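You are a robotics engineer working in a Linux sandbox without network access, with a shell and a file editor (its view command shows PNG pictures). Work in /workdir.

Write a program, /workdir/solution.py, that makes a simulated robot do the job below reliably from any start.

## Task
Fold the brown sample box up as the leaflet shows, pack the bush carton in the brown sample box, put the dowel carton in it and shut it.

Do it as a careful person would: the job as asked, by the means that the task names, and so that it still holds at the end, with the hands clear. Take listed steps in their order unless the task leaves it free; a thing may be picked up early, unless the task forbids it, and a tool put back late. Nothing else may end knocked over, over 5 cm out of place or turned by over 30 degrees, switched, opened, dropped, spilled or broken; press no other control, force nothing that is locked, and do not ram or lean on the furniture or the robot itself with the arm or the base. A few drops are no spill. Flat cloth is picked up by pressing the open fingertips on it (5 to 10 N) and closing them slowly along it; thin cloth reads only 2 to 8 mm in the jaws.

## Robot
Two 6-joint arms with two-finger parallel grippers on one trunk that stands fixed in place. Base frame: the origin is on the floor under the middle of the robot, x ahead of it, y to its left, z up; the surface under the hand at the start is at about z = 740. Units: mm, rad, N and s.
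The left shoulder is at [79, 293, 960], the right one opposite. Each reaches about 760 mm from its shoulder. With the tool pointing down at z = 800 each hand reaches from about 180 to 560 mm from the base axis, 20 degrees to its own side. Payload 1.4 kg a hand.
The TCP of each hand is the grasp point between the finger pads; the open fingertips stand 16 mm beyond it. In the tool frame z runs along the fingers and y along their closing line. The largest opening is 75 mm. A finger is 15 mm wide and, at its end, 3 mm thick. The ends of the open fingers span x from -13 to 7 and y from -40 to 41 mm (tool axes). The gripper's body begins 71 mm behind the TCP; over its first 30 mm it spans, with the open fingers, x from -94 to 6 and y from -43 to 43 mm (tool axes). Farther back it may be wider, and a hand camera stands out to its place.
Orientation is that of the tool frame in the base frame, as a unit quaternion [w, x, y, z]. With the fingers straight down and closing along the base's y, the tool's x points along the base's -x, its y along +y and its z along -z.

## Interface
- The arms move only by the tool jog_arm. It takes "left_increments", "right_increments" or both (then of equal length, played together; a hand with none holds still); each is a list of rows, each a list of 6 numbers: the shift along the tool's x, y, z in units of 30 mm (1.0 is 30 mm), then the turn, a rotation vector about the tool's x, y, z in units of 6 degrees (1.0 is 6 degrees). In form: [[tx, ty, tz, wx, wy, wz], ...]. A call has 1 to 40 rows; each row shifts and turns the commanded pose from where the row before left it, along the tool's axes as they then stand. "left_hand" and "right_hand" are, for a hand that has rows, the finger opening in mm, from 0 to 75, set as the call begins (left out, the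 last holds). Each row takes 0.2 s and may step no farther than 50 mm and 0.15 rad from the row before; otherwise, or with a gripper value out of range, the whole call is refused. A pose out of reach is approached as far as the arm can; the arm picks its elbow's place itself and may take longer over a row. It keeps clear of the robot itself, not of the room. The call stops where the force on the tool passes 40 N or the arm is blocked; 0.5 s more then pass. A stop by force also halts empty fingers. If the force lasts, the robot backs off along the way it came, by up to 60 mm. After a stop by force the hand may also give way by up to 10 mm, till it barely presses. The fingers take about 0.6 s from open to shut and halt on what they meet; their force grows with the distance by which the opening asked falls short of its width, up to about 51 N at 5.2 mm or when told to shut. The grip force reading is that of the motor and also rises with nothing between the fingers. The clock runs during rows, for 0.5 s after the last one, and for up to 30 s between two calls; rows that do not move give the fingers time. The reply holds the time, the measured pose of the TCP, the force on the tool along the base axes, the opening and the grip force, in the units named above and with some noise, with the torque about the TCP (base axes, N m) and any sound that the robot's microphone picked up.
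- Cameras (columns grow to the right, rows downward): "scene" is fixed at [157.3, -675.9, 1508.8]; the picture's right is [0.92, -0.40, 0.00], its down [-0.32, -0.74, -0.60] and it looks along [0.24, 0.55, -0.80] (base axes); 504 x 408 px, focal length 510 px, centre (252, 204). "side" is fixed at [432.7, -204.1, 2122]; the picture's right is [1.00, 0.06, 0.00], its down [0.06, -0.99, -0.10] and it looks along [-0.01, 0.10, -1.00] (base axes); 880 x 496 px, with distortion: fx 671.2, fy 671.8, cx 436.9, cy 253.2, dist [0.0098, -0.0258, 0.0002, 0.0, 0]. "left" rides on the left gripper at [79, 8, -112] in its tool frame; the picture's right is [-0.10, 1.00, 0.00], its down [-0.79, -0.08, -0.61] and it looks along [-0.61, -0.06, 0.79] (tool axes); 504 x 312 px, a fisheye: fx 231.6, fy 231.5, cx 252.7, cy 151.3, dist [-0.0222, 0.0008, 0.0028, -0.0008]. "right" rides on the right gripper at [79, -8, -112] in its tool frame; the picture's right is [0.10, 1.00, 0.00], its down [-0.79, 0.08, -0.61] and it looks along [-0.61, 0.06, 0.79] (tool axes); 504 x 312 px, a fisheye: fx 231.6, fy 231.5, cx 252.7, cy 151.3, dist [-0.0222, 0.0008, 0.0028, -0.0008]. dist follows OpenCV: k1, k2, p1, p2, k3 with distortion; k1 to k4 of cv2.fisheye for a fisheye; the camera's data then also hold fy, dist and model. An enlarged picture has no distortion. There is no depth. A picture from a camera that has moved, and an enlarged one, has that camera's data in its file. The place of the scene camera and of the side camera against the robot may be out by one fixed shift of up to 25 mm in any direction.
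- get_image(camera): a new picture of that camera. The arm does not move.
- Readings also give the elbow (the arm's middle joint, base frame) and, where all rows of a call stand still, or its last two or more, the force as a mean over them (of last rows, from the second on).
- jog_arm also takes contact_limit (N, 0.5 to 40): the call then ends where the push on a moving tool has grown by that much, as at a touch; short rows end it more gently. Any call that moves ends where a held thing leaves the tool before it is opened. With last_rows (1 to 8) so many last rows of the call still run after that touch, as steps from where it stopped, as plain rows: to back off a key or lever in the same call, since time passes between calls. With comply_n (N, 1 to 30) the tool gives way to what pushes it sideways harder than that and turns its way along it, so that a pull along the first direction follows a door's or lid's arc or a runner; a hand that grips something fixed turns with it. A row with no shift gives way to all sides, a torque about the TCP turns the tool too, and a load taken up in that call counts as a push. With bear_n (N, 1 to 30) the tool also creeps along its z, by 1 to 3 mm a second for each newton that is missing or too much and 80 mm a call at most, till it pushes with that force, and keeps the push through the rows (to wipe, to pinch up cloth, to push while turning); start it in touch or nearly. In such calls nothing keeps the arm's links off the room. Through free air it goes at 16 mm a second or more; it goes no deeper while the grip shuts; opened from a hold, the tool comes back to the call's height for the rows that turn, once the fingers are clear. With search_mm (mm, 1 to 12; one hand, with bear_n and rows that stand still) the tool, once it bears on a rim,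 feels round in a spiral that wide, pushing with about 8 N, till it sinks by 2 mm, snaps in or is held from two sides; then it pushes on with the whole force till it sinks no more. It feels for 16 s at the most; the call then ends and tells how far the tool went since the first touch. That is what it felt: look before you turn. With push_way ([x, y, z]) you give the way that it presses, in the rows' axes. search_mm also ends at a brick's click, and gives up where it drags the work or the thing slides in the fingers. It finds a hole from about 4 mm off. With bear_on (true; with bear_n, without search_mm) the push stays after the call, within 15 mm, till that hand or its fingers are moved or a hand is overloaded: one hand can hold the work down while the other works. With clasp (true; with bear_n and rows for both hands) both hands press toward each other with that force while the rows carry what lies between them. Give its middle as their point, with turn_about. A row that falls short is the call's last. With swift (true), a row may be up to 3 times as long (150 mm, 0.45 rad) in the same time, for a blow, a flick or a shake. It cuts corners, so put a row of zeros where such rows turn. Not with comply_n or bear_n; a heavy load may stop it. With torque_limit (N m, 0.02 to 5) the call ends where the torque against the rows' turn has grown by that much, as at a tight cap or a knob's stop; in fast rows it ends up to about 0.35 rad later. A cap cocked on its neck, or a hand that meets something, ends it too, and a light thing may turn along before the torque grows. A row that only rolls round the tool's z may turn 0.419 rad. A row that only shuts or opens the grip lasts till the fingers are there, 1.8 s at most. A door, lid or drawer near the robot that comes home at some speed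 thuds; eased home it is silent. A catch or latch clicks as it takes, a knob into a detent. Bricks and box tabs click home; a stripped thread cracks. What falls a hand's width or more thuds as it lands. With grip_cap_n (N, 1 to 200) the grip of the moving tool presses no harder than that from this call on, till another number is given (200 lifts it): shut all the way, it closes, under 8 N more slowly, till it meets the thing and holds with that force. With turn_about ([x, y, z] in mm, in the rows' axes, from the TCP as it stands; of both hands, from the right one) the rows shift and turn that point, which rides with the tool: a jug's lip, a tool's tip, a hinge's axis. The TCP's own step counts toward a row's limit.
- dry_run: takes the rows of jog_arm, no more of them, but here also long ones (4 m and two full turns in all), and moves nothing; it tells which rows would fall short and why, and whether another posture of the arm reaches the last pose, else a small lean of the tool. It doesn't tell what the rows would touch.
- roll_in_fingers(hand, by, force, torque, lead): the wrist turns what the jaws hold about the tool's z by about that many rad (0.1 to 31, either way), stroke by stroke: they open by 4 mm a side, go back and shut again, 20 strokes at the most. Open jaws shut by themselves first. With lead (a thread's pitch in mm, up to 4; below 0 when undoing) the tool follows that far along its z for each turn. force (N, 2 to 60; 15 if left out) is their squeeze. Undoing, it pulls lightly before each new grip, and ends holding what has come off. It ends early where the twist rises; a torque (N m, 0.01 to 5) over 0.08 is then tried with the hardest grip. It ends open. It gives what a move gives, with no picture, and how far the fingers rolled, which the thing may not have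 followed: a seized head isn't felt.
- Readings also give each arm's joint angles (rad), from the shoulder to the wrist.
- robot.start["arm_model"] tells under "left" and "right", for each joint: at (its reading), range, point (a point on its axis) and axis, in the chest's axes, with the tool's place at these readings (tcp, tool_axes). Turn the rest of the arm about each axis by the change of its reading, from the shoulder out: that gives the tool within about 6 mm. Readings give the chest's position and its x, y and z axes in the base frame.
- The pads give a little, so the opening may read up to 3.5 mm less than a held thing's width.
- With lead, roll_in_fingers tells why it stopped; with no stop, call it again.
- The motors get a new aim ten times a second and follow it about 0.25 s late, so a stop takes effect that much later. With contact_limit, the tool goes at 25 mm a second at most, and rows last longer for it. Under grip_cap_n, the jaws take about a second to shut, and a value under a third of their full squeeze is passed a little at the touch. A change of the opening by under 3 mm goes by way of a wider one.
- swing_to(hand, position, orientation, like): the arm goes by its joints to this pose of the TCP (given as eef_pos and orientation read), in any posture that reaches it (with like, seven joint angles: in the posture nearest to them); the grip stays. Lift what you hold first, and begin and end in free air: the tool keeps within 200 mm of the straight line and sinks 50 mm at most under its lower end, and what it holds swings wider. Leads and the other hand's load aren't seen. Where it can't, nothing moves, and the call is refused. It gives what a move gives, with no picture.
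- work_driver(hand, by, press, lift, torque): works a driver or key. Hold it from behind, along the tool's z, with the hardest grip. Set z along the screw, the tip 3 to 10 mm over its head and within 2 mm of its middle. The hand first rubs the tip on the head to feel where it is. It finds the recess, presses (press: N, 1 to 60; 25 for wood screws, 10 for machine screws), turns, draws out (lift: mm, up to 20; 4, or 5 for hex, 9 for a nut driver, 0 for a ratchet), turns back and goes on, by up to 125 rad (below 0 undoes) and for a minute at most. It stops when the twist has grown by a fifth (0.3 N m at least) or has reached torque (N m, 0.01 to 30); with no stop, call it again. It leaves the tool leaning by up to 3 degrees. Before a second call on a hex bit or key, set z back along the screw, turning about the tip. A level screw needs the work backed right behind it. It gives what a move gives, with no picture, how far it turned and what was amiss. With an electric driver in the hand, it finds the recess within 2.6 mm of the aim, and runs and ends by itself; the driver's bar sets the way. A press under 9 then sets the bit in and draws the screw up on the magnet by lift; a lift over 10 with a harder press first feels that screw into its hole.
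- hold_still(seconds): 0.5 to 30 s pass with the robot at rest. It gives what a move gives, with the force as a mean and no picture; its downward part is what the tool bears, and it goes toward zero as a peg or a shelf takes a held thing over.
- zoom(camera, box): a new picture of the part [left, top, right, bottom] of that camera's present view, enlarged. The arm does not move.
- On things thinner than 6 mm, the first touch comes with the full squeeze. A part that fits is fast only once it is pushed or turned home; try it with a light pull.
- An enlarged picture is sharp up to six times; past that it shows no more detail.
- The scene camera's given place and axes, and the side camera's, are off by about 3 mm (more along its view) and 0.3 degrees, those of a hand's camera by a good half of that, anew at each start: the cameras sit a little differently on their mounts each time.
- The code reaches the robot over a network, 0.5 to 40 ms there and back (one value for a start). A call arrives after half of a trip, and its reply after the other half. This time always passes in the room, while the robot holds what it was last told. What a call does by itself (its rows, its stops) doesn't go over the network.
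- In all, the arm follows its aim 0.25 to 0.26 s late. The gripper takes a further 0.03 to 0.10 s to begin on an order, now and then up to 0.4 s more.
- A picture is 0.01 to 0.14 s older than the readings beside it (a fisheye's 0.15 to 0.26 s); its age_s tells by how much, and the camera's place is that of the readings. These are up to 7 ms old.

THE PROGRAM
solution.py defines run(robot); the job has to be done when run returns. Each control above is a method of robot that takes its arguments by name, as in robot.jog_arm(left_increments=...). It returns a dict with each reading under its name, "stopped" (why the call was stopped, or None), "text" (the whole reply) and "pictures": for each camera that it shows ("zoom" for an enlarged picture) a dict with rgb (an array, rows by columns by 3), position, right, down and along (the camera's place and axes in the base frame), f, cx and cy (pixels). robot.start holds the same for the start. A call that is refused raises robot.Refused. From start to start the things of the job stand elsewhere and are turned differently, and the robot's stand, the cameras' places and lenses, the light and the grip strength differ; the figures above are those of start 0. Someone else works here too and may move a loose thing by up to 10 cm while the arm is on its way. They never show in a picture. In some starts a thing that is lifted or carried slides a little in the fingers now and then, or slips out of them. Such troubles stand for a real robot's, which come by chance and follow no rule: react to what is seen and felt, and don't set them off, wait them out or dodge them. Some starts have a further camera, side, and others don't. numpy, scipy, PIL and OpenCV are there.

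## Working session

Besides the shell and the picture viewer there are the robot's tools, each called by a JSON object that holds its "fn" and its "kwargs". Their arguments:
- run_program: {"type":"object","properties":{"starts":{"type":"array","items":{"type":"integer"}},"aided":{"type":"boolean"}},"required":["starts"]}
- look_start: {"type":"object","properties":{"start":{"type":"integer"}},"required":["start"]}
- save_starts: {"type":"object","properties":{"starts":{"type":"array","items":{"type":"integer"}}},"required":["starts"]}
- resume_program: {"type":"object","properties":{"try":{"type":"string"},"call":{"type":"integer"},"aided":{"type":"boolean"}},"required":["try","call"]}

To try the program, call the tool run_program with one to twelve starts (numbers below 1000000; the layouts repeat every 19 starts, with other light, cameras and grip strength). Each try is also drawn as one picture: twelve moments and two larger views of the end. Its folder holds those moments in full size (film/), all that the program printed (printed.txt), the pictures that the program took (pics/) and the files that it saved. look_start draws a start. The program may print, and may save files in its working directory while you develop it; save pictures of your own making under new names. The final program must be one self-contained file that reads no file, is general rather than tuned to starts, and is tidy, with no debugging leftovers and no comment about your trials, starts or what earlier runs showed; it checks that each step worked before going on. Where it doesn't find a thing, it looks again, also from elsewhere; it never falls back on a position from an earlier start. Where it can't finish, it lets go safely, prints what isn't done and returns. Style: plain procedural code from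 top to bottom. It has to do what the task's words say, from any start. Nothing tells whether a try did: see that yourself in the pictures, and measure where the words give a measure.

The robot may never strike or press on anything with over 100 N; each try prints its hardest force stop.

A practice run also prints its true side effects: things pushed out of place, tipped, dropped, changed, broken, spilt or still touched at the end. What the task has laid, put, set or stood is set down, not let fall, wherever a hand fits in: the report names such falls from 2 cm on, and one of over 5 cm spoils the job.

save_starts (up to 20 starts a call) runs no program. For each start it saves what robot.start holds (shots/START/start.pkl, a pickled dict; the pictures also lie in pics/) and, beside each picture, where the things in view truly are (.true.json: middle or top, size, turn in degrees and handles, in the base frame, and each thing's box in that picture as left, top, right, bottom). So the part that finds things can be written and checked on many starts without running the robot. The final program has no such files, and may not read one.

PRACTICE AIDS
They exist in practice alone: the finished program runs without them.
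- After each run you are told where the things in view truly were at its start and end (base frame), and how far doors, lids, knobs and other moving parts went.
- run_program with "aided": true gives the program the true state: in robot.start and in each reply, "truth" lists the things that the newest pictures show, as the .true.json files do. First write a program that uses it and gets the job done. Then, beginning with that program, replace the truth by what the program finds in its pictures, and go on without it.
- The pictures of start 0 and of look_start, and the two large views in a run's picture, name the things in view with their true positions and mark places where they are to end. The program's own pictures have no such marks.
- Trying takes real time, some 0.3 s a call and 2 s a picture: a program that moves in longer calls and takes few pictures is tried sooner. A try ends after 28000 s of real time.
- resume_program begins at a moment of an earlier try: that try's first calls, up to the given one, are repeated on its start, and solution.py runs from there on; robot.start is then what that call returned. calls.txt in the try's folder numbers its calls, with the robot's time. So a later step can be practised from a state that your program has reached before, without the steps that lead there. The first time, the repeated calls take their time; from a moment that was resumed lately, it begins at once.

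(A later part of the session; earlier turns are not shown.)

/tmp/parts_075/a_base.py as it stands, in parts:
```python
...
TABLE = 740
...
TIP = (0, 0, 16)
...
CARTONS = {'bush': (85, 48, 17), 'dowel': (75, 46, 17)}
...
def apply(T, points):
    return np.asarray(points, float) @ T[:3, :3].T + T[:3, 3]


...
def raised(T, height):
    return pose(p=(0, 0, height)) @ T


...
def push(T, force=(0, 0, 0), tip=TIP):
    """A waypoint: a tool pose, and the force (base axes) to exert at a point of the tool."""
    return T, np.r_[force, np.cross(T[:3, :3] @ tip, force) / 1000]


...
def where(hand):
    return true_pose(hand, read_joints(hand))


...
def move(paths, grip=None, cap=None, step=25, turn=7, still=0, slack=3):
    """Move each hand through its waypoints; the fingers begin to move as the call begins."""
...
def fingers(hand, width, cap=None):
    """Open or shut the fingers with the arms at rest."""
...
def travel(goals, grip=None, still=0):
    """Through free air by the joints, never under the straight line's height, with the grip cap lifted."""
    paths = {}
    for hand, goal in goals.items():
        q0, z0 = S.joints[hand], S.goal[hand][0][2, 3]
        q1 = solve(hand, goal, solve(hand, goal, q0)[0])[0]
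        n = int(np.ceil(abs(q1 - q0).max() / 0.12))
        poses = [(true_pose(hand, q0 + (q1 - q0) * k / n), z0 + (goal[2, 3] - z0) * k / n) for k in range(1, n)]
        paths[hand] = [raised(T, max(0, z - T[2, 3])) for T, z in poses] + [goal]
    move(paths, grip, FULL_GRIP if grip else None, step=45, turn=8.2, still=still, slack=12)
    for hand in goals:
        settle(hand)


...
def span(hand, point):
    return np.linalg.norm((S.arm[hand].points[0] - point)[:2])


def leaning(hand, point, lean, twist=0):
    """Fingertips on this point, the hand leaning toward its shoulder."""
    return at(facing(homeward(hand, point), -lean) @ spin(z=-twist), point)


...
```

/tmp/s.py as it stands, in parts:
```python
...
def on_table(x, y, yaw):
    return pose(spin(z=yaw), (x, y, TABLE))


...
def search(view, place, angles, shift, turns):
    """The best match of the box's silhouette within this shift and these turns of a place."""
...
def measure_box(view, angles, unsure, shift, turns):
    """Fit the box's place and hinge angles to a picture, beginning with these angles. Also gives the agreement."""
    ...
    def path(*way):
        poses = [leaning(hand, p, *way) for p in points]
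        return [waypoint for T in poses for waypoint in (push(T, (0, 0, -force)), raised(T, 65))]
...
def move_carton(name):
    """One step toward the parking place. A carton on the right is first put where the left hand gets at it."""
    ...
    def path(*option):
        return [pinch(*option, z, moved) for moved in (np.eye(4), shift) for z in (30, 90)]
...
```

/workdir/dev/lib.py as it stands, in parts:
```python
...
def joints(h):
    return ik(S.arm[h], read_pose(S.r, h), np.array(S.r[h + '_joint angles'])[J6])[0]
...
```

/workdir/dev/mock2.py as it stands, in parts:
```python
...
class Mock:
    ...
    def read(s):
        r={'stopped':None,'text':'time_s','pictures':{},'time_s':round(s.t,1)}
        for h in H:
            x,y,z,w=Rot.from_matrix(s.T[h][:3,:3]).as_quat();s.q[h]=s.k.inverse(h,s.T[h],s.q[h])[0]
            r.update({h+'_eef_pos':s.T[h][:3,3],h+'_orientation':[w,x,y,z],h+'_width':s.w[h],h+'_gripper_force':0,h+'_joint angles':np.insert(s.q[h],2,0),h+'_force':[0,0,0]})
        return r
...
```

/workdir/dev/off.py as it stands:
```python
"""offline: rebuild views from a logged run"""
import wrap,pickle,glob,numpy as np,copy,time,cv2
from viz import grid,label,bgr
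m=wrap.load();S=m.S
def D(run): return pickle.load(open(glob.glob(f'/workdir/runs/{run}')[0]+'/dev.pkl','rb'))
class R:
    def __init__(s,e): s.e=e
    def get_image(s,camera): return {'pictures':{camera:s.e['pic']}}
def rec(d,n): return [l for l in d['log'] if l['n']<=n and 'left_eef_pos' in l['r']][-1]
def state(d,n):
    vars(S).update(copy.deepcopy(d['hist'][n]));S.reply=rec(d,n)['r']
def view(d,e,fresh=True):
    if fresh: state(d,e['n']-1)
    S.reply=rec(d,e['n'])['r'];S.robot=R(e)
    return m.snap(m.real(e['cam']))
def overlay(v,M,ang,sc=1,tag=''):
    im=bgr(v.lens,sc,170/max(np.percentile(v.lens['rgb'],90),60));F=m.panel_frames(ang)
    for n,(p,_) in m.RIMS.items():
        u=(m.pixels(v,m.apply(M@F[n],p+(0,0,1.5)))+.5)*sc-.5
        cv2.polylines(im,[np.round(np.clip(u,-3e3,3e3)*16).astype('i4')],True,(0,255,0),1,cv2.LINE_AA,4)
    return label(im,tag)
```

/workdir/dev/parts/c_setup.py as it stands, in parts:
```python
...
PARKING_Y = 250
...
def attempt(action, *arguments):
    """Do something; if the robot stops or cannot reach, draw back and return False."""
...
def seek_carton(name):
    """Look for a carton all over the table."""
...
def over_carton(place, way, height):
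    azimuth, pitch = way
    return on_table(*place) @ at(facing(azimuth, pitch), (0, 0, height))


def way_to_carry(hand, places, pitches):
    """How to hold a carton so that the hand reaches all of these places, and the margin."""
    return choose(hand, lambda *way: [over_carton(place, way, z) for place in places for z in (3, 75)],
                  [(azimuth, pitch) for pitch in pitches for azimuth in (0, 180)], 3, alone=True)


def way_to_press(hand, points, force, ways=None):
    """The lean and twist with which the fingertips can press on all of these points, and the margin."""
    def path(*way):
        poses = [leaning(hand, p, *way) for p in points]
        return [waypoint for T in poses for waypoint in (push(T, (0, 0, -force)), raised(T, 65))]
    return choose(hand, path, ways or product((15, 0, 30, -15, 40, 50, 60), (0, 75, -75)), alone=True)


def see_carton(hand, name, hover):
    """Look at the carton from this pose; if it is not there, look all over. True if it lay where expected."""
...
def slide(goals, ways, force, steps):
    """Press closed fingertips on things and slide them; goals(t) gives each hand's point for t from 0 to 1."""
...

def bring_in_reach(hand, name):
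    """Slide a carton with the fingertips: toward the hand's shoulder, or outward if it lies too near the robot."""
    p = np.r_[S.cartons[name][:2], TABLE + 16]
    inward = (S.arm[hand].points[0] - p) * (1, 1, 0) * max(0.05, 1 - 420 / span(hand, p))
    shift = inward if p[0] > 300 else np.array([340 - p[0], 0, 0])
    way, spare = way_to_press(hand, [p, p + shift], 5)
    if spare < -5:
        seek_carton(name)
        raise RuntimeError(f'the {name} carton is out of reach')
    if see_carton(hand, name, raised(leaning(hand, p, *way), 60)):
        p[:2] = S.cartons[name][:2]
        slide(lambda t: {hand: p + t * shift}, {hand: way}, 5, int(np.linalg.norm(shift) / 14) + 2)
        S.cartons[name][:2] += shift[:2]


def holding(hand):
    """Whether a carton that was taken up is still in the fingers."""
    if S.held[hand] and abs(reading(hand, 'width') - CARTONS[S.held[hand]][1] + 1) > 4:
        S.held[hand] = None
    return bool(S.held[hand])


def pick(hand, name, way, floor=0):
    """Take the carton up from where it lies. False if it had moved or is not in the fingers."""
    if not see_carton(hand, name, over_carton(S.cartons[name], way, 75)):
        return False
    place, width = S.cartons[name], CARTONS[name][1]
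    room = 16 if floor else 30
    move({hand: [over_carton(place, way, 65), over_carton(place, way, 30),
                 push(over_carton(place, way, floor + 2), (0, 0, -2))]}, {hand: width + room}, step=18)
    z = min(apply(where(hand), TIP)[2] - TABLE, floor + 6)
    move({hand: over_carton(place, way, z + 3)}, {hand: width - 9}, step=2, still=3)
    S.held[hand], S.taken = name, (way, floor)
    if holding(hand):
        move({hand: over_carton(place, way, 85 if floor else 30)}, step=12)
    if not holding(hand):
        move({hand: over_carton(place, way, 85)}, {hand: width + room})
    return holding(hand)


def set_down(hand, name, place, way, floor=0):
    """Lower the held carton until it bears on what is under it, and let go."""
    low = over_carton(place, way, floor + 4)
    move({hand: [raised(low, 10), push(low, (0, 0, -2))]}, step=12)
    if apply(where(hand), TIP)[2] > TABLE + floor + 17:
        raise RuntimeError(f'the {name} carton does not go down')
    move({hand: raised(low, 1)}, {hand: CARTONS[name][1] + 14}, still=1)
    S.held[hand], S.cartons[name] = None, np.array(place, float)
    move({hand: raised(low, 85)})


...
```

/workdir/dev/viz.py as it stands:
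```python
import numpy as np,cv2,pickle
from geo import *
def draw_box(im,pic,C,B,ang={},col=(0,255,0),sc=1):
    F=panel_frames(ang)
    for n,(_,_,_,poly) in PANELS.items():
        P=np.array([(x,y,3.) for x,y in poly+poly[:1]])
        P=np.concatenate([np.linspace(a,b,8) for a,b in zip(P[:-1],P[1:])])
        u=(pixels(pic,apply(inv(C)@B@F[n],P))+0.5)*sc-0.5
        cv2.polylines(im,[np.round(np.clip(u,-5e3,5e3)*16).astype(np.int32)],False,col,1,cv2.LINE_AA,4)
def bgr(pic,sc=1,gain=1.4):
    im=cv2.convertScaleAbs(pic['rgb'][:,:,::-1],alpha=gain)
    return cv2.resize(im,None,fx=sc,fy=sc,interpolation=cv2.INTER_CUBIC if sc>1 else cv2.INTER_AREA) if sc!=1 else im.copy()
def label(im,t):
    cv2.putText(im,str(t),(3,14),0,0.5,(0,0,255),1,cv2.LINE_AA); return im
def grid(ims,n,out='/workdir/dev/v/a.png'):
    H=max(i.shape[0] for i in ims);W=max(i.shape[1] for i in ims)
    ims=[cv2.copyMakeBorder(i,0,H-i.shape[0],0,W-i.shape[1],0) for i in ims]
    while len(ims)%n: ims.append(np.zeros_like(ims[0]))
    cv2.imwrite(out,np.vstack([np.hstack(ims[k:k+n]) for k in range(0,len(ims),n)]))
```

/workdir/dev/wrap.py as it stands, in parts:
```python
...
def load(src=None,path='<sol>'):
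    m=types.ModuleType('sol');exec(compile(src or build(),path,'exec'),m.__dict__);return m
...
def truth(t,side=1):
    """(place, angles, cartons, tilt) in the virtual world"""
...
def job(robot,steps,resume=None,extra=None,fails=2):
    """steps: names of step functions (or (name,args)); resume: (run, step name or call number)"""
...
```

```bash
cd /workdir/dev; cat > st.py <<'E'
"""margins per run"""
import sys,os,collections
from off import *
for f in sorted(sum([glob.glob(f'/workdir/runs/{g}') for g in sys.argv[1:]],[])):
    if not os.path.exists(f+'/dev.pkl'): continue
    d=pickle.load(open(f+'/dev.pkl','rb'));L=d['log'];side=d['hist'][L[-1]['n']]['side']
    if 'shut_box' not in d['marks']: continue
    def ang(n):
        a={}
        for l in L:
            if l['n']<=n and l['r'].get('truth'): a.update(wrap.truth(l['r']['truth'],side)[1])
        return a
    a=ang(d['marks']['shut_box']+3);fr=ang(d['marks']['fold_front'])
    tail=[l for l in L if l['n']>d['marks']['shut_box']];rel=[l['n'] for l in tail if 'tuck_lid' in l['stack']][-1]
    b,c=ang(rel),ang(L[-1]['n'])
    looks=collections.Counter()
    for l in L:
        if l['name']=='get_image' and 'inspect' in l['stack'] and 'overlook' not in l['stack']: looks[[k for k,v in d['marks'].items() if v<l['n']][-1][-5:]]+=1
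    N=open(f+'/notes.txt').read()
    print(f[-7:],'sides %d %d ears %d %d %d %d inner %d |'%tuple(round(fr[k]) for k in('near side','far side','near front ear','far front ear','near back ear','far back ear','inner')),'wings %d %d flap %d back %d |'%tuple(round(a[k]) for k in('near wing','far wing','flap','back')),'shut %.1f -> %.1f'%(b['back']+b['lid'],c['back']+c['lid']),'seen %.0f'%(d['hist'][L[-1]['n']]['angles']['lid']+d['hist'][L[-1]['n']]['angles']['back']),dict(looks),'lookfail',N.count('look l False')+N.count('look r False'))
E
python3 st.py '075_*' '080_*'; cat > /tmp/rp.py <<'E'
import sys; sys.path.insert(0,'/workdir/dev')
from off import *
import traceback
d=D('080_start28');state(d,25);S.cartons['dowel']=np.array([585,310,81.])
class Rb:
    def jog_arm(s,**k): print('  jog',[f.name for f in traceback.extract_stack()][-6:-3]);return S.reply
S.robot=Rb();m.settle=lambda h:0
try: m.move_carton('dowel')
except Exception: print(traceback.format_exc().count('File'),[l.split(' in ')[-1] for l in traceback.format_exc().split('\n') if 'File' in l])
E
python3 /tmp/rp.py
```

```text
_start0 sides 84 83 ears 80 82 89 89 inner 35 | wings 90 87 flap 45 back 41 | shut 182.7 -> 182.7 seen 179 {'sides': 10, '_ears': 4, 'e_lid': 20} lookfail 0
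start18 sides 83 82 ears 80 80 89 90 inner 39 | wings 87 87 flap 52 back 42 | shut 182.5 -> 182.5 seen 179 {'sides': 10, '_ears': 4, 'e_lid': 16} lookfail 0
_start3 sides 81 82 ears 81 81 90 90 inner 27 | wings 89 86 flap 52 back 42 | shut 182.0 -> 182.0 seen 179 {'sides': 14, '_ears': 3, 'e_lid': 17} lookfail 0
_start5 sides 81 82 ears 80 82 88 90 inner 30 | wings 90 87 flap 47 back 42 | shut 182.3 -> 182.3 seen 178 {'sides': 9, '_ears': 3, 'e_lid': 14} lookfail 0
start28 sides 82 81 ears 80 81 88 90 inner 27 | wings 91 87 flap 44 back 41 | shut 182.6 -> 182.6 seen 177 {'sides': 9, '_ears': 3, 'e_lid': 16} lookfail 4
start29 sides 82 83 ears 81 82 88 90 inner 30 | wings 88 87 flap 42 back 41 | shut 182.6 -> 182.6 seen 179 {'sides': 11, '_ears': 4, 'e_lid': 18} lookfail 0
start30 sides 83 84 ears 79 82 89 90 inner 35 | wings 90 87 flap 47 back 42 | shut 182.6 -> 182.6 seen 180 {'sides': 11, '_ears': 5, 'e_lid': 15} lookfail 0
start31 sides 82 80 ears 80 82 88 90 inner 29 | wings 90 87 flap 44 back 42 | shut 182.5 -> 182.5 seen 185 {'sides': 13, '_ears': 3, 'e_lid': 17} lookfail 0
start32 sides 83 81 ears 80 81 89 89 inner 34 | wings 92 89 flap 47 back 42 | shut 182.6 -> 182.6 seen 179 {'sides': 10, '_ears': 4, 'e_lid': 18} lookfail 0
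start33 sides 84 83 ears 81 82 88 90 inner 34 | wings 89 85 flap 45 back 42 | shut 182.4 -> 182.4 seen 179 {'sides': 11, '_ears': 4, 'e_lid': 19} lookfail 0
start34 sides 85 82 ears 80 81 89 90 inner 28 | wings 94 88 flap 50 back 42 | shut 182.5 -> 182.5 seen 178 {'sides': 10, '_ears': 3, 'e_lid': 16} lookfail 0
start42 sides 84 82 ears 81 81 88 89 inner 37 | wings 92 87 flap 46 back 42 | shut 182.6 -> 182.6 seen 179 {'sides': 12, '_ears': 5, 'e_lid': 17} lookfail 0
  jog ['move_carton', 'rest', 'travel']
8 ['<module>', 'move_carton', 'bring_in_reach', 'see_carton', 'travel', 'move', 'play', 'plan_rows']
```

```bash
cd /workdir/dev; grep -B1 -A1 'False' ../runs/080_start28/notes.txt | grep look | cut -c1-120; cat >> /tmp/rp.py <<'E'
sv=m.solve
def solve(h,T,q):
    r=sv(h,T,q)
    if traceback.extract_stack()[-2].name in('plan_rows','travel') and h=='left': print(traceback.extract_stack()[-2].name,T[:3,3].round(),r[0].round(2),round(r[1],1))
    return r
m.solve=solve;state(d,25);S.cartons['dowel']=np.array([585,310,81.]);print(S.joints['left'].round(2),S.arm['left'].low,S.arm['left'].high)
try: m.move_carton('dowel')
except Exception as e: print(e)
E
python3 /tmp/rp.py | tail -22; cat relook.py | head -30
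```

```text
409 t714 look r  [395 -20 177]  d[ 1.3  3.1 -0.3] nbear 93/88 
412 t717 look r False [395 -20 177]  d[ 1.3  3.2 -0.3] nbear 93/88 nwing 0/0 
415 t722 look r  [393 -19 178]  d[ 0.   4.7 -0.1] nbear 93/88 nwing 0/0 
427 t739 look r False [393 -19 178]  d[-0.1  3.9 -0.5] nbear 93/88 nwing 14/0 
430 t744 look r  [393 -17 178]  d[ 0.   5.7 -0.1] nbear 93/88 nwing 14/0 
446 t767 look r  [393 -20 178]  d[-0.   2.8 -0.1] nbear 93/88 nwing 16/20 
463 t792 look r False [393 -20 178]  d[0.8 2.8 0.4] nbear 93/88 nwing 34/36 
466 t797 look r  [393 -18 178]  d[ 0.2  4.7 -0.3] nbear 93/88 nwing 34/36 
486 t835 look r  [400 -23 178]  d[ 1.8  3.4 -0.3] nbear 93/88 
489 t839 look r False [400 -23 178]  d[ 1.8  3.5 -0.2] nbear 93/88 nwing 44/44 
492 t843 look r  [399 -22 178]  d[ 0.7  4.1 -0. ] nbear 93/88 nwing 44/44 
  jog ['move_carton', 'rest', 'travel']
8 ['<module>', 'move_carton', 'bring_in_reach', 'see_carton', 'travel', 'move', 'play', 'plan_rows']
[-0.09  1.19  0.57  1.42  1.58  1.86] [-2.58309 -1.53589  0.03491 -1.53589  0.03491 -2.05949] [3.01942 2.05949 3.05433 1.53589 3.10669 2.05949]
  jog ['move_carton', 'rest', 'travel']
travel [581. 310. 831.] [-0.01  1.6   0.04  1.67  1.58  0.03] 151.7
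travel [581. 310. 831.] [-0.01  1.6   0.04  1.67  1.58  0.03] 151.7
plan_rows [576. 303. 831.] [-0.08  1.22  0.51  1.46  1.58  1.75] 0.0
plan_rows [572. 299. 831.] [-0.08  1.26  0.44  1.5   1.58  1.63] 0.0
plan_rows [567. 297. 831.] [-0.07  1.31  0.34  1.56  1.58  1.52] 4.5
plan_rows [561. 295. 831.] [-0.07  1.35  0.25  1.61  1.58  1.4 ] 15.7
the left hand cannot reach its goal
"""re-run look() offline on logged pictures: relook.py RUNGLOB first_step"""
import sys,re
from off import *
def short(n): return ''.join(w[0] for w in n.split()[:-1])+n.split()[-1][:4]
SH={short(n):n for n in m.PANELS}
for f in sorted(glob.glob(f'/workdir/runs/{sys.argv[1]}')):
    d=D(f.split('/')[-1]);n0=d['marks'].get(sys.argv[2],1e9);k=0
    for e in d['pics']:
        if 'look' not in e['stack'] or e['n']<n0: continue
        r=rec(d,e['n'])['r'];state(d,e['n']-1);p,a,_,tilt=wrap.truth(r.get('truth'),S.side)
        if p is None or tilt>3: continue
        st=e['stack'];S.reply=r;S.robot=R(e)
        u=('lid','flap') if 'tuck_lid' in st else ('lid','back','flap','lid') if 'see_box' in st and 'shut_box' in st else ('back',) if 'see_box' in st else ('front',) if 'look_along' in st and 'fold_front' in st else ()
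        if len(sys.argv)>3 and not u: continue
        t=time.time();ok=m.look(m.real(e['cam']),*u);k+=1
        if k>int(sys.argv[3]): break
        print(f[-7:],e['n'],ok,(S.place-p).round().astype(int),*[f"{n} {S.angles[n]:.0f}/{a.get(n,np.nan):.0f}" for n in dict.fromkeys(u)],'%.1fs'%(time.time()-t))
```

```bash
cd /workdir/dev; cat > /tmp/lk.py <<'E'
import sys; sys.path.insert(0,'/workdir/dev')
from off import *
d=D(sys.argv[1]);ims=[]
for n in map(int,sys.argv[3:]):
    e=[p for p in d['pics'] if p['n']==n][0];v=view(d,e)
    sc,pl,an=m.measure_box(v,S.angles,(sys.argv[2],),25,(0,-3,3));print(n,round(sc,3),pl.round(),round(an[sys.argv[2]]))
    ims+=[overlay(v,m.inv(m.eye(v))@m.on_table(*pl),an,1.2,str(n)),cv2.cvtColor(cv2.resize(np.uint8((v.card+1)*127),None,fx=1.2,fy=1.2),cv2.COLOR_GRAY2BGR)]
grid(ims,2)
E
python3 /tmp/lk.py 080_start28 'near wing' 412 489
```

```text
412 0.814 [394. -22. 178.] -3
489 0.815 [399. -24. 178.] 43
```

View /workdir/dev/v/a.png

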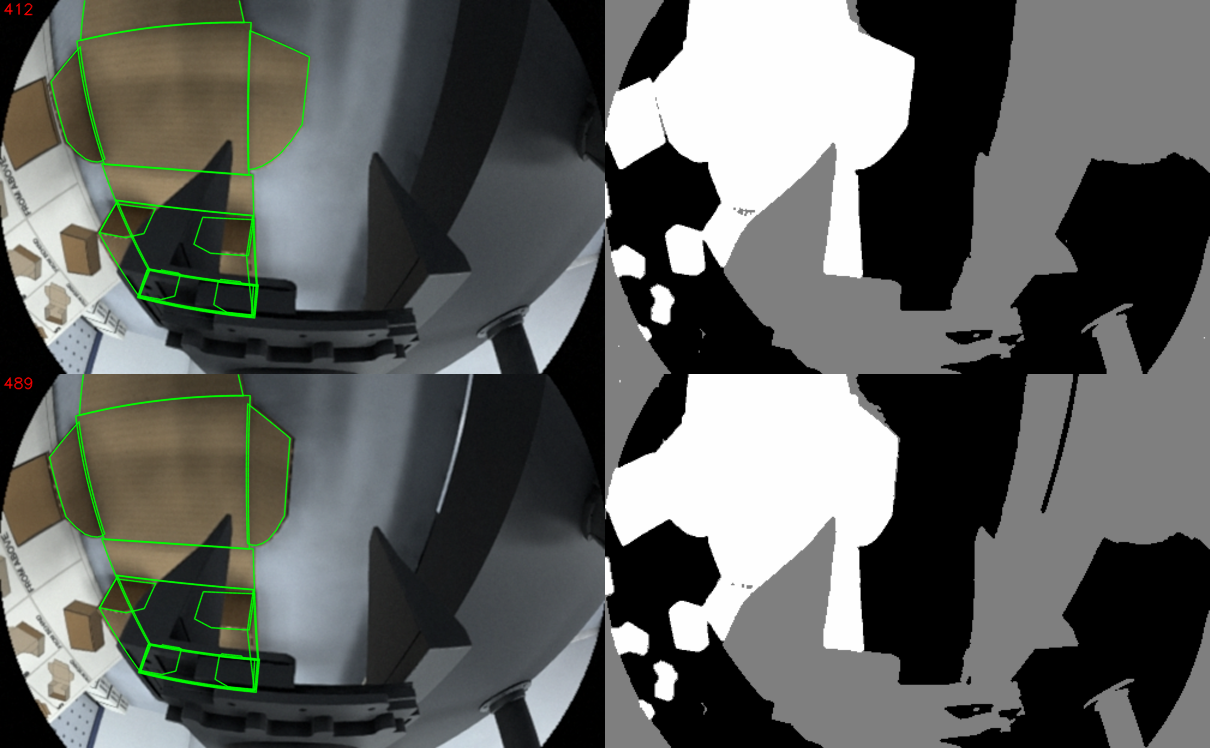

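```bash
cd /workdir/dev; cat > le.py <<'E'
"""errors of accepted looks"""
import sys,glob,re,numpy as np,collections
err=collections.defaultdict(list);P=[]
for f in sorted(sum([glob.glob(f'/workdir/runs/{g}/notes.txt') for g in sys.argv[1:]],[])):
    for l in open(f):
        if ' look ' not in l or 'False' in l: continue
        d=re.search(r' d\[(.*?)\]',l)
        if d:
            v=np.array(d[1].split(),float);P.append(v)
            if np.hypot(*v[:2])>9 or abs(v[2])>2: print(f[-17:-10],l.strip()[:110])
        for n,a,b in re.findall(r'(\w+) (-?\d+)/(-?\d+)',l):
            if n in('fside','nside','fwing','nwing','flap','inne','fron','back','lid'): err[n].append((int(a)-int(b),int(b),f[-17:-10],l.split()[0]))
P=np.array(P);print(len(P),P.mean(0).round(1),P.std(0).round(1))
for n,e in err.items():
    e.sort();print(n,len(e),e[:3],e[-3:])
E
python3 le.py '075_*' '080_*' | cut -c1-220 | tail -30
```

```text
start31 144 t225 look r  [328 -33 184]  d[-0.5  9.3  1.3] fside 36/36
646 [-0.9  0.6 -0. ] [1.7 2.4 0.4]
fside 95 [(-3, 25, 'start34', '125'), (-3, 30, 'start31', '114'), (-3, 34, 'start42', '111')] [(5, 81, 'start34', '303'), (5, 81, 'start34', '306'), (5, 81, 'start34', '319')]
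nside 70 [(-2, 20, 'start28', '164'), (-2, 35, 'start31', '212'), (-2, 35, 'start32', '182')] [(3, 8, 'start31', '181'), (4, 0, '_start3', '203'), (5, 0, 'start29', '128')]
inne 45 [(-2, 23, 'start32', '285'), (-1, 0, 'start18', '264'), (-1, 4, 'start29', '261')] [(1, 0, 'start42', '283'), (1, 15, 'start30', '285'), (1, 35, 'start30', '336')]
fron 12 [(-4, 90, 'start31', '385'), (-2, 90, '_start0', '345'), (-2, 90, '_start3', '407')] [(-1, 90, '_start5', '338'), (-1, 90, 'start28', '352'), (1, 90, 'start34', '370')]
fwing 63 [(-4, 21, '_start3', '427'), (-3, 22, '_start3', '439'), (-3, 40, 'start18', '438')] [(3, 27, 'start29', '399'), (3, 54, 'start29', '423'), (3, 83, 'start29', '433')]
nwing 88 [(-10, 10, '_start0', '469'), (-10, 12, 'start29', '477'), (-9, 13, 'start32', '481')] [(1, 91, 'start28', '521'), (1, 92, 'start42', '578'), (14, 0, 'start28', '430')]
flap 88 [(-16, 86, 'start31', '717'), (-14, 46, 'start42', '701'), (-10, 87, '_start5', '626')] [(2, 86, 'start33', '744'), (2, 86, 'start34', '694'), (2, 86, 'start42', '730')]
back 60 [(-3, 42, 'start32', '676'), (-3, 42, 'start42', '701'), (-2, 42, 'start34', '665')] [(3, 89, 'start33', '744'), (3, 90, 'start18', '697'), (4, 88, '_start3', '746')]
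lid 24 [(-7, 93, 'start18', '697'), (-7, 94, '_start0', '743'), (-7, 94, '_start3', '746')] [(-1, 54, 'start31', '694'), (-1, 54, 'start42', '707'), (4, 94, 'start31', '717')]
```

```bash
cd /workdir/dev; cat > ed.py <<'E'
def sub(f,*pairs):
    f='/workdir/dev/parts/'+f;s=open(f).read()
    for a,b in pairs:
        assert s.count(a)==1,a
        s=s.replace(a,b)
    open(f,'w').write(s)
def cut(f,a,b):
    s=open('/workdir/dev/parts/'+f).read();return s[s.index(a):s.index(b)]
E
python3 - <<'E'
from ed import *
sub('a_base.py',("""        q1 = solve(hand, goal, solve(hand, goal, q0)[0])[0]
""","""        q1, miss = solve(hand, goal, solve(hand, goal, q0)[0])
        if miss > 1:
            q1 = solve(hand, goal, solve(hand, goal, S.arm[hand].at)[0])[0]
"""))
sub('c_setup.py',(cut('c_setup.py','def bring_in_reach','def holding'),'''def slide_carton(hand, name, shift):
    p, shift = np.r_[S.cartons[name][:2], TABLE + 16], np.r_[shift, 0]
    way, spare = way_to_press(hand, [p, p + shift], 5)
    if spare < -5:
        seek_carton(name)
        raise RuntimeError(f'the {name} carton is out of reach')
    if see_carton(hand, name, raised(leaning(hand, p, *way), 60)):
        p[:2] = S.cartons[name][:2]
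        slide(lambda t: {hand: p + t * shift}, {hand: way}, 5, int(np.linalg.norm(shift) / 14) + 2)
        S.cartons[name][:2] += shift[:2]


def bring_in_reach(hand, name):
    """Slide a carton toward the hand's shoulder, or outward if it lies too near the robot."""
    p = S.cartons[name][:2]
    inward = (S.arm[hand].points[0][:2] - p) * max(0.05, 1 - 420 / span(hand, (*p, 0)))
    slide_carton(hand, name, inward if p[0] > 300 else (340 - p[0], 0))


'''),
(cut('c_setup.py','def pick','def set_down'),'''def pick(hand, name, way, floor=0):
    """Take the carton up from where it lies. False if it had moved or is not in the fingers.
    If something kept a finger from getting down beside it, it is slid along for the next try."""
    if not see_carton(hand, name, over_carton(S.cartons[name], way, 75)):
        return False
    place, width = S.cartons[name], CARTONS[name][1]
    room = 16 if floor else 30
    move({hand: [over_carton(place, way, 65), over_carton(place, way, 30),
                 push(over_carton(place, way, floor + 2), (0, 0, -2))]}, {hand: width + room}, step=18)
    z = apply(where(hand), TIP)[2] - TABLE
    move({hand: over_carton(place, way, min(z, floor + 6) + 3)}, {hand: width - 9}, step=2, still=3)
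    S.held[hand], S.taken = name, (way, floor)
    if holding(hand):
        move({hand: over_carton(place, way, 85 if floor else 30)}, step=12)
    if not holding(hand):
        move({hand: over_carton(place, way, 85)}, {hand: width + room})
        if z > 7 and not floor:
            along = on_table(*place)[:2, 0]
            slide_carton(hand, name, along * np.copysign(60, along @ ((400, PARKING_Y) - place[:2])))
    return holding(hand)


'''))
E
python3 /tmp/rp.py | tail -3; python3 mc.py park 38 7; python3 mc.py pack 38 8
cat > ../solution.py <<'E'
import sys; sys.path.insert(0,'/workdir/dev')
import wrap, numpy as np
def crowd(m,P):
    S=m.S;b=S.cartons['bush'];print(S.cartons)
    way=m.way_to_carry('left',(S.cartons['dowel'],(b[0],b[1]-75,0)),(0,-12,12))[0]
    while not m.pick('left','dowel',way): pass
    m.travel({'left':m.over_carton((b[0],b[1]-75,0),way,45)});m.set_down('left','dowel',(b[0],b[1]-75,0),way)
    m.slide_carton('left','dowel',(0,28));print(wrap.truth(P.truth)[2])
def take(m,P):
    S=m.S
    for k in range(5):
        way=m.way_to_carry('left',(S.cartons['bush'],),(0,-8,8))[0]
        ok=m.attempt(m.pick,'left','bush',way);print(P.n,ok,{k:v.round() for k,v in wrap.truth(P.truth)[2].items()})
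        if ok: break
def run(robot):
    wrap.job(robot,['find_blank','park_cartons',crowd,take],fails=5)
E
```

```text
plan_rows [581. 310. 831.] [-0.01  1.13  0.68  1.11  1.58  0.03] 0.0
  jog ['slide_carton', 'see_carton', 'travel']
'Rb' object has no attribute 'get_image'
failed 0 of 38
failed 0 of 38
```

{"fn": "run_program", "kwargs": {"starts": [3,18], "aided": true}}

```text
start 3: the program crashed; ended at 59 s after 46 calls; force stops 0; side effects: sb dowels is still touched; picture: runs/081_start3/film.png
truly, at the start (base frame, mm): brown sample box middle [352.0, -135.0, 741.0], turned 167.0 degrees; bush carton middle [612.0, 173.0, 748.0], turned -75.0 degrees; brown sample box inside top [351.0, -136.0, 743.0], turned 167.0 degrees; dowel carton middle [439.0, 100.0, 748.0], turned -34.0 degrees; brown sample box right side middle [235.0, -109.0, 741.0], turned to -0.0 degrees (shut 90.0, open 0.0); brown sample box back wall middle [329.0, -237.0, 741.0], turned to -0.0 degrees (shut 90.0, open 0.0); brown sample box front wall middle [374.0, -33.0, 741.0], turned to -0.0 degrees (shut 90.0, open 0.0); brown sample box right back ear middle [213.0, -209.0, 741.0], turned to 0.0 degrees (shut 90.0, open 0.0); brown sample box right front ear middle [258.0, -9.0, 741.0], turned to -0.0 degrees (shut 90.0, open 0.0); brown sample box wall top middle [381.0, -3.0, 741.0], turned to -0.0 degrees (shut 90.0, open 0.0); brown sample box left side middle [468.0, -161.0, 741.0], turned to -0.0 degrees (shut 90.0, open 0.0); brown sample box inner wall middle [388.0, 27.0, 741.0], turned to -0.0 degrees (shut 90.0, open 0.0); brown sample box left back ear middle [445.0, -261.0, 741.0], turned to 0.0 degrees (shut 90.0, open 0.0); brown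 sample box left front ear middle [490.0, -61.0, 741.0], turned to -0.0 degrees (shut 90.0, open 0.0); brown sample box lid middle [307.0, -333.0, 741.0], turned to 0.0 degrees (shut 90.0, open 0.0); brown sample box right lid wing middle [201.0, -313.0, 741.0], turned to 0.0 degrees (shut 90.0, open 0.0)
truly, at the end (base frame, mm): brown sample box middle [352.0, -135.0, 741.0], turned 167.0 degrees; bush carton middle [421.0, 251.0, 748.0], turned 0.0 degrees; brown sample box inside top [351.0, -136.0, 743.0], turned 167.0 degrees; dowel carton middle [305.0, 253.0, 773.0], turned 0.0 degrees; brown sample box inner wall middle [388.0, 27.0, 741.0], turned to -0.0 degrees (shut 90.0, open 0.0); brown sample box lid flap middle [286.0, -425.0, 741.0], turned to 0.0 degrees (shut 90.0, open 0.0); brown sample box lid middle [307.0, -333.0, 741.0], turned to 0.0 degrees (shut 90.0, open 0.0); brown sample box wall top middle [381.0, -3.0, 741.0], turned to -0.0 degrees (shut 90.0, open 0.0); brown sample box right front ear middle [258.0, -9.0, 741.0], turned to -0.0 degrees (shut 90.0, open 0.0); brown sample box right lid wing middle [201.0, -313.0, 741.0], turned to 0.0 degrees (shut 90.0, open 0.0); brown sample box left lid wing middle [411.0, -360.0, 741.0], turned to 0.0 degrees (shut 90.0, open 0.0); brown sample box back wall middle [329.0, -237.0, 741.0], turned to -0.0 degrees (shut 90.0, open 0.0); brown sample box front wall middle [374.0, -33.0, 741.0], turned to -0.0 degrees (shut 90.0, open 0.0); brown sample box right back ear middle [213.0, -209.0, 741.0], turned to 0.0 degrees (shut 90.0, open 0.0); brown sample box left back ear middle [445.0, -261.0, 741.0], turned to 0.0 degrees (shut 90.0, open 0.0); brown sample box left front ear middle [490.0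, -61.0, 741.0], turned to -0.0 degrees (shut 90.0, open 0.0)
truly, parts that move: brown sample box right side turns from 90 (shut) to 0 (open) degrees: -0 at the start, -0 to -0 on the way, -0 at the end; brown sample box back wall turns from 90 (shut) to 0 (open) degrees: -0 at the start, -0 to -0 on the way, -0 at the end; brown sample box front wall turns from 90 (shut) to 0 (open) degrees: -0 at the start, -0 to -0 on the way, -0 at the end; brown sample box right back ear turns from 90 (shut) to 0 (open) degrees: 0 at the start, 0 to 0 on the way, 0 at the end; brown sample box right front ear turns from 90 (shut) to 0 (open) degrees: -0 at the start, -0 to -0 on the way, -0 at the end; brown sample box wall top turns from 90 (shut) to 0 (open) degrees: -0 at the start, -0 to -0 on the way, -0 at the end; brown sample box left side turns from 90 (shut) to 0 (open) degrees: -0 at the start, -0 to -0 on the way, -0 at the end; brown sample box inner wall turns from 90 (shut) to 0 (open) degrees: -0 at the start, -0 to -0 on the way, -0 at the end
== find_blank True call 12 t8 [ 352 -135  167]
== park_cartons True call 41 t53 [ 352 -135  168]
{'bush': array([420., 250., 180.]), 'dowel': array([310., 250., 180.])}
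Traceback (most recent call last):
  File "/workdir/dev/wrap.py", line 94, in job
    ok=name(m,P) if callable(name) else m.attempt(getattr(m,name))
       ~~~~^^^^^
  File "solution.py", line 7, in crowd
    m.travel({'left':m.over_carton((b[0],b[1]-75,0),way,45)});m.set_down('left','dowel',(b[0],b[1]-75,0),way)
    ~~~~~~~~^^^^^^^^^^^^^^^^^^^^^^^^^^^^^^^^^^^^^^^^^^^^^^^^^
  File "/workdir/runs/081_start3/sol.py", line 378, in travel
    move(paths, grip, FULL_GRIP if grip else None, step=45, turn=8.2, still=still, slack=12)
    ~~~~^^^^^^^^^^^^^^^^^^^^^^^^^^^^^^^^^^^^^^^^^^^^^^^^^^^^^^^^^^^^^^^^^^^^^^^^^^^^^^^^^^^^
  File "/workdir/runs/081_start3/sol.py", line 344, in move
    stop = play(ways, options, slack)
  File "/workdir/runs/081_start3/sol.py", line 309, in play
    rows = plan_rows(ways, slack)
  File "/workdir/runs/081_start3/sol.py", line 293, in plan_rows
    raise RuntimeError(f'the {real(hand)} hand cannot reach its goal')
RuntimeError: the left hand cannot reach its goal

During handling of the above exception, another exception occurred:

Traceback (most recent call last):
  File "solution.py", line 16, in run
    wrap.job(robot,['find_blank','park_cartons',crowd,take],fails=5)
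    ~~~~~~~~^^^^^^^^^^^^^^^^^^^^^^^^^^^^^^^^^^^^^^^^^^^^^^^^^^^^^^^^
  File "/workdir/dev/wrap.py", line 101, in job
    finally: P.save()
             ~~~~~~^^
  File "/workdir/dev/wrap.py", line 48, in save
    pickle.dump(dict(hist=s.hist,log=s.log,pics=s.pics,marks=s.marks),open('dev.pkl','wb'))
    ~~~~~~~~~~~^^^^^^^^^^^^^^^^^^^^^^^^^^^^^^^^^^^^^^^^^^^^^^^^^^^^^^^^^^^^^^^^^^^^^^^^^^^^
_pickle.PicklingError: Can't pickle <function crowd at 0x7f6fa1e3ba60>: import of module '<run_path>' failed

start 18: the program ran to its end; ended at 91 s after 76 calls; force stops 0; side effects: sb bushes is still touched; picture: runs/081_start18/film.png
truly, at the start (base frame, mm): brown sample box middle [310.0, -222.0, 741.0], turned 174.0 degrees; bush carton middle [609.0, 148.0, 748.0], turned -31.0 degrees; brown sample box inside top [310.0, -224.0, 743.0], turned 174.0 degrees; dowel carton middle [449.0, 108.0, 748.0], turned 160.0 degrees; brown sample box front wall middle [320.0, -119.0, 741.0], turned to -0.0 degrees (shut 90.0, open 0.0); brown sample box left side middle [429.0, -234.0, 741.0], turned to -0.0 degrees (shut 90.0, open 0.0); brown sample box wall top middle [323.0, -88.0, 741.0], turned to -0.0 degrees (shut 90.0, open 0.0); brown sample box left front ear middle [439.0, -132.0, 741.0], turned to -0.0 degrees (shut 90.0, open 0.0); brown sample box back wall middle [300.0, -326.0, 741.0], turned to -0.0 degrees (shut 90.0, open 0.0); brown sample box right side middle [192.0, -211.0, 741.0], turned to -0.0 degrees (shut 90.0, open 0.0); brown sample box inner wall middle [326.0, -58.0, 741.0], turned to -0.0 degrees (shut 90.0, open 0.0); brown sample box left back ear middle [419.0, -336.0, 741.0], turned to 0.0 degrees (shut 90.0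, open 0.0); brown sample box right front ear middle [202.0, -109.0, 741.0], turned to -0.0 degrees (shut 90.0, open 0.0); brown sample box right back ear middle [182.0, -313.0, 741.0], turned to 0.0 degrees (shut 90.0, open 0.0); brown sample box lid middle [291.0, -425.0, 741.0], turned to 0.0 degrees (shut 90.0, open 0.0); brown sample box left lid wing middle [398.0, -439.0, 741.0], turned to 0.0 degrees (shut 90.0, open 0.0)
truly, at the end (base frame, mm): brown sample box middle [310.0, -222.0, 741.0], turned 174.0 degrees; bush carton middle [370.0, 240.0, 769.0], turned 0.0 degrees; brown sample box inside top [310.0, -224.0, 743.0], turned 174.0 degrees; dowel carton middle [424.0, 192.0, 748.0], turned 180.0 degrees; brown sample box lid middle [291.0, -425.0, 741.0], turned to 0.0 degrees (shut 90.0, open 0.0); brown sample box back wall middle [300.0, -326.0, 741.0], turned to -0.0 degrees (shut 90.0, open 0.0); brown sample box right lid wing middle [183.0, -418.0, 741.0], turned to 0.0 degrees (shut 90.0, open 0.0); brown sample box right back ear middle [182.0, -313.0, 741.0], turned to 0.0 degrees (shut 90.0, open 0.0); brown sample box left lid wing middle [398.0, -439.0, 741.0], turned to 0.0 degrees (shut 90.0, open 0.0); brown sample box lid flap middle [282.0, -519.0, 741.0], turned to 0.0 degrees (shut 90.0, open 0.0); brown sample box left back ear middle [419.0, -336.0, 741.0], turned to 0.0 degrees (shut 90.0, open 0.0); brown sample box inner wall middle [326.0, -58.0, 741.0], turned to -0.0 degrees (shut 90.0, open 0.0); brown sample box right side middle [192.0, -211.0, 741.0], turned to -0.0 degrees (shut 90.0, open 0.0); brown sample box left side middle [429.0, -234.0, 741.0], turned to -0.0 degrees (shut 90.0, open 0.0); brown sample box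 wall top middle [323.0, -88.0, 741.0], turned to -0.0 degrees (shut 90.0, open 0.0); brown sample box front wall middle [320.0, -119.0, 741.0], turned to -0.0 degrees (shut 90.0, open 0.0)
truly, parts that move: brown sample box front wall turns from 90 (shut) to 0 (open) degrees: -0 at the start, -0 to -0 on the way, -0 at the end; brown sample box left side turns from 90 (shut) to 0 (open) degrees: -0 at the start, -0 to -0 on the way, -0 at the end; brown sample box wall top turns from 90 (shut) to 0 (open) degrees: -0 at the start, -0 to -0 on the way, -0 at the end; brown sample box left front ear turns from 90 (shut) to 0 (open) degrees: -0 at the start, -0 to -0 on the way, -0 at the end; brown sample box back wall turns from 90 (shut) to 0 (open) degrees: -0 at the start, -0 to -0 on the way, -0 at the end; brown sample box right side turns from 90 (shut) to 0 (open) degrees: -0 at the start, -0 to -0 on the way, -0 at the end; brown sample box inner wall turns from 90 (shut) to 0 (open) degrees: -0 at the start, -0 to -0 on the way, -0 at the end; brown sample box left back ear turns from 90 (shut) to 0 (open) degrees: 0 at the start, 0 to 0 on the way, 0 at the end
== find_blank True call 12 t8 [ 310 -222  175]
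== park_cartons True call 41 t49 [ 310 -222  175]
{'bush': array([420., 250., 180.]), 'dowel': array([310., 250.,   0.])}
{'bush': array([418., 245.,   0., 748.,   0.]), 'dowel': array([ 424.,  192., -177.,  748.,    0.])}
== crowd None call 58 t70 [ 310 -222  175]
71 False {'bush': array([371., 240.,  -1., 748.,   0.]), 'dowel': array([424., 192., 179., 748.,   0.])}
76 True {'bush': array([370., 240.,   0., 769.,   0.]), 'dowel': array([424., 192., 180., 748.,   0.])}
== take None call 76 t92 [ 310 -222  175]
wall 94 near side:-0 far side:-0 near back ear:0 far back ear:0 front:-0 top:-0 inner:-0 back:-0 lid:0 near wing:0 far wing:0 flap:0
```

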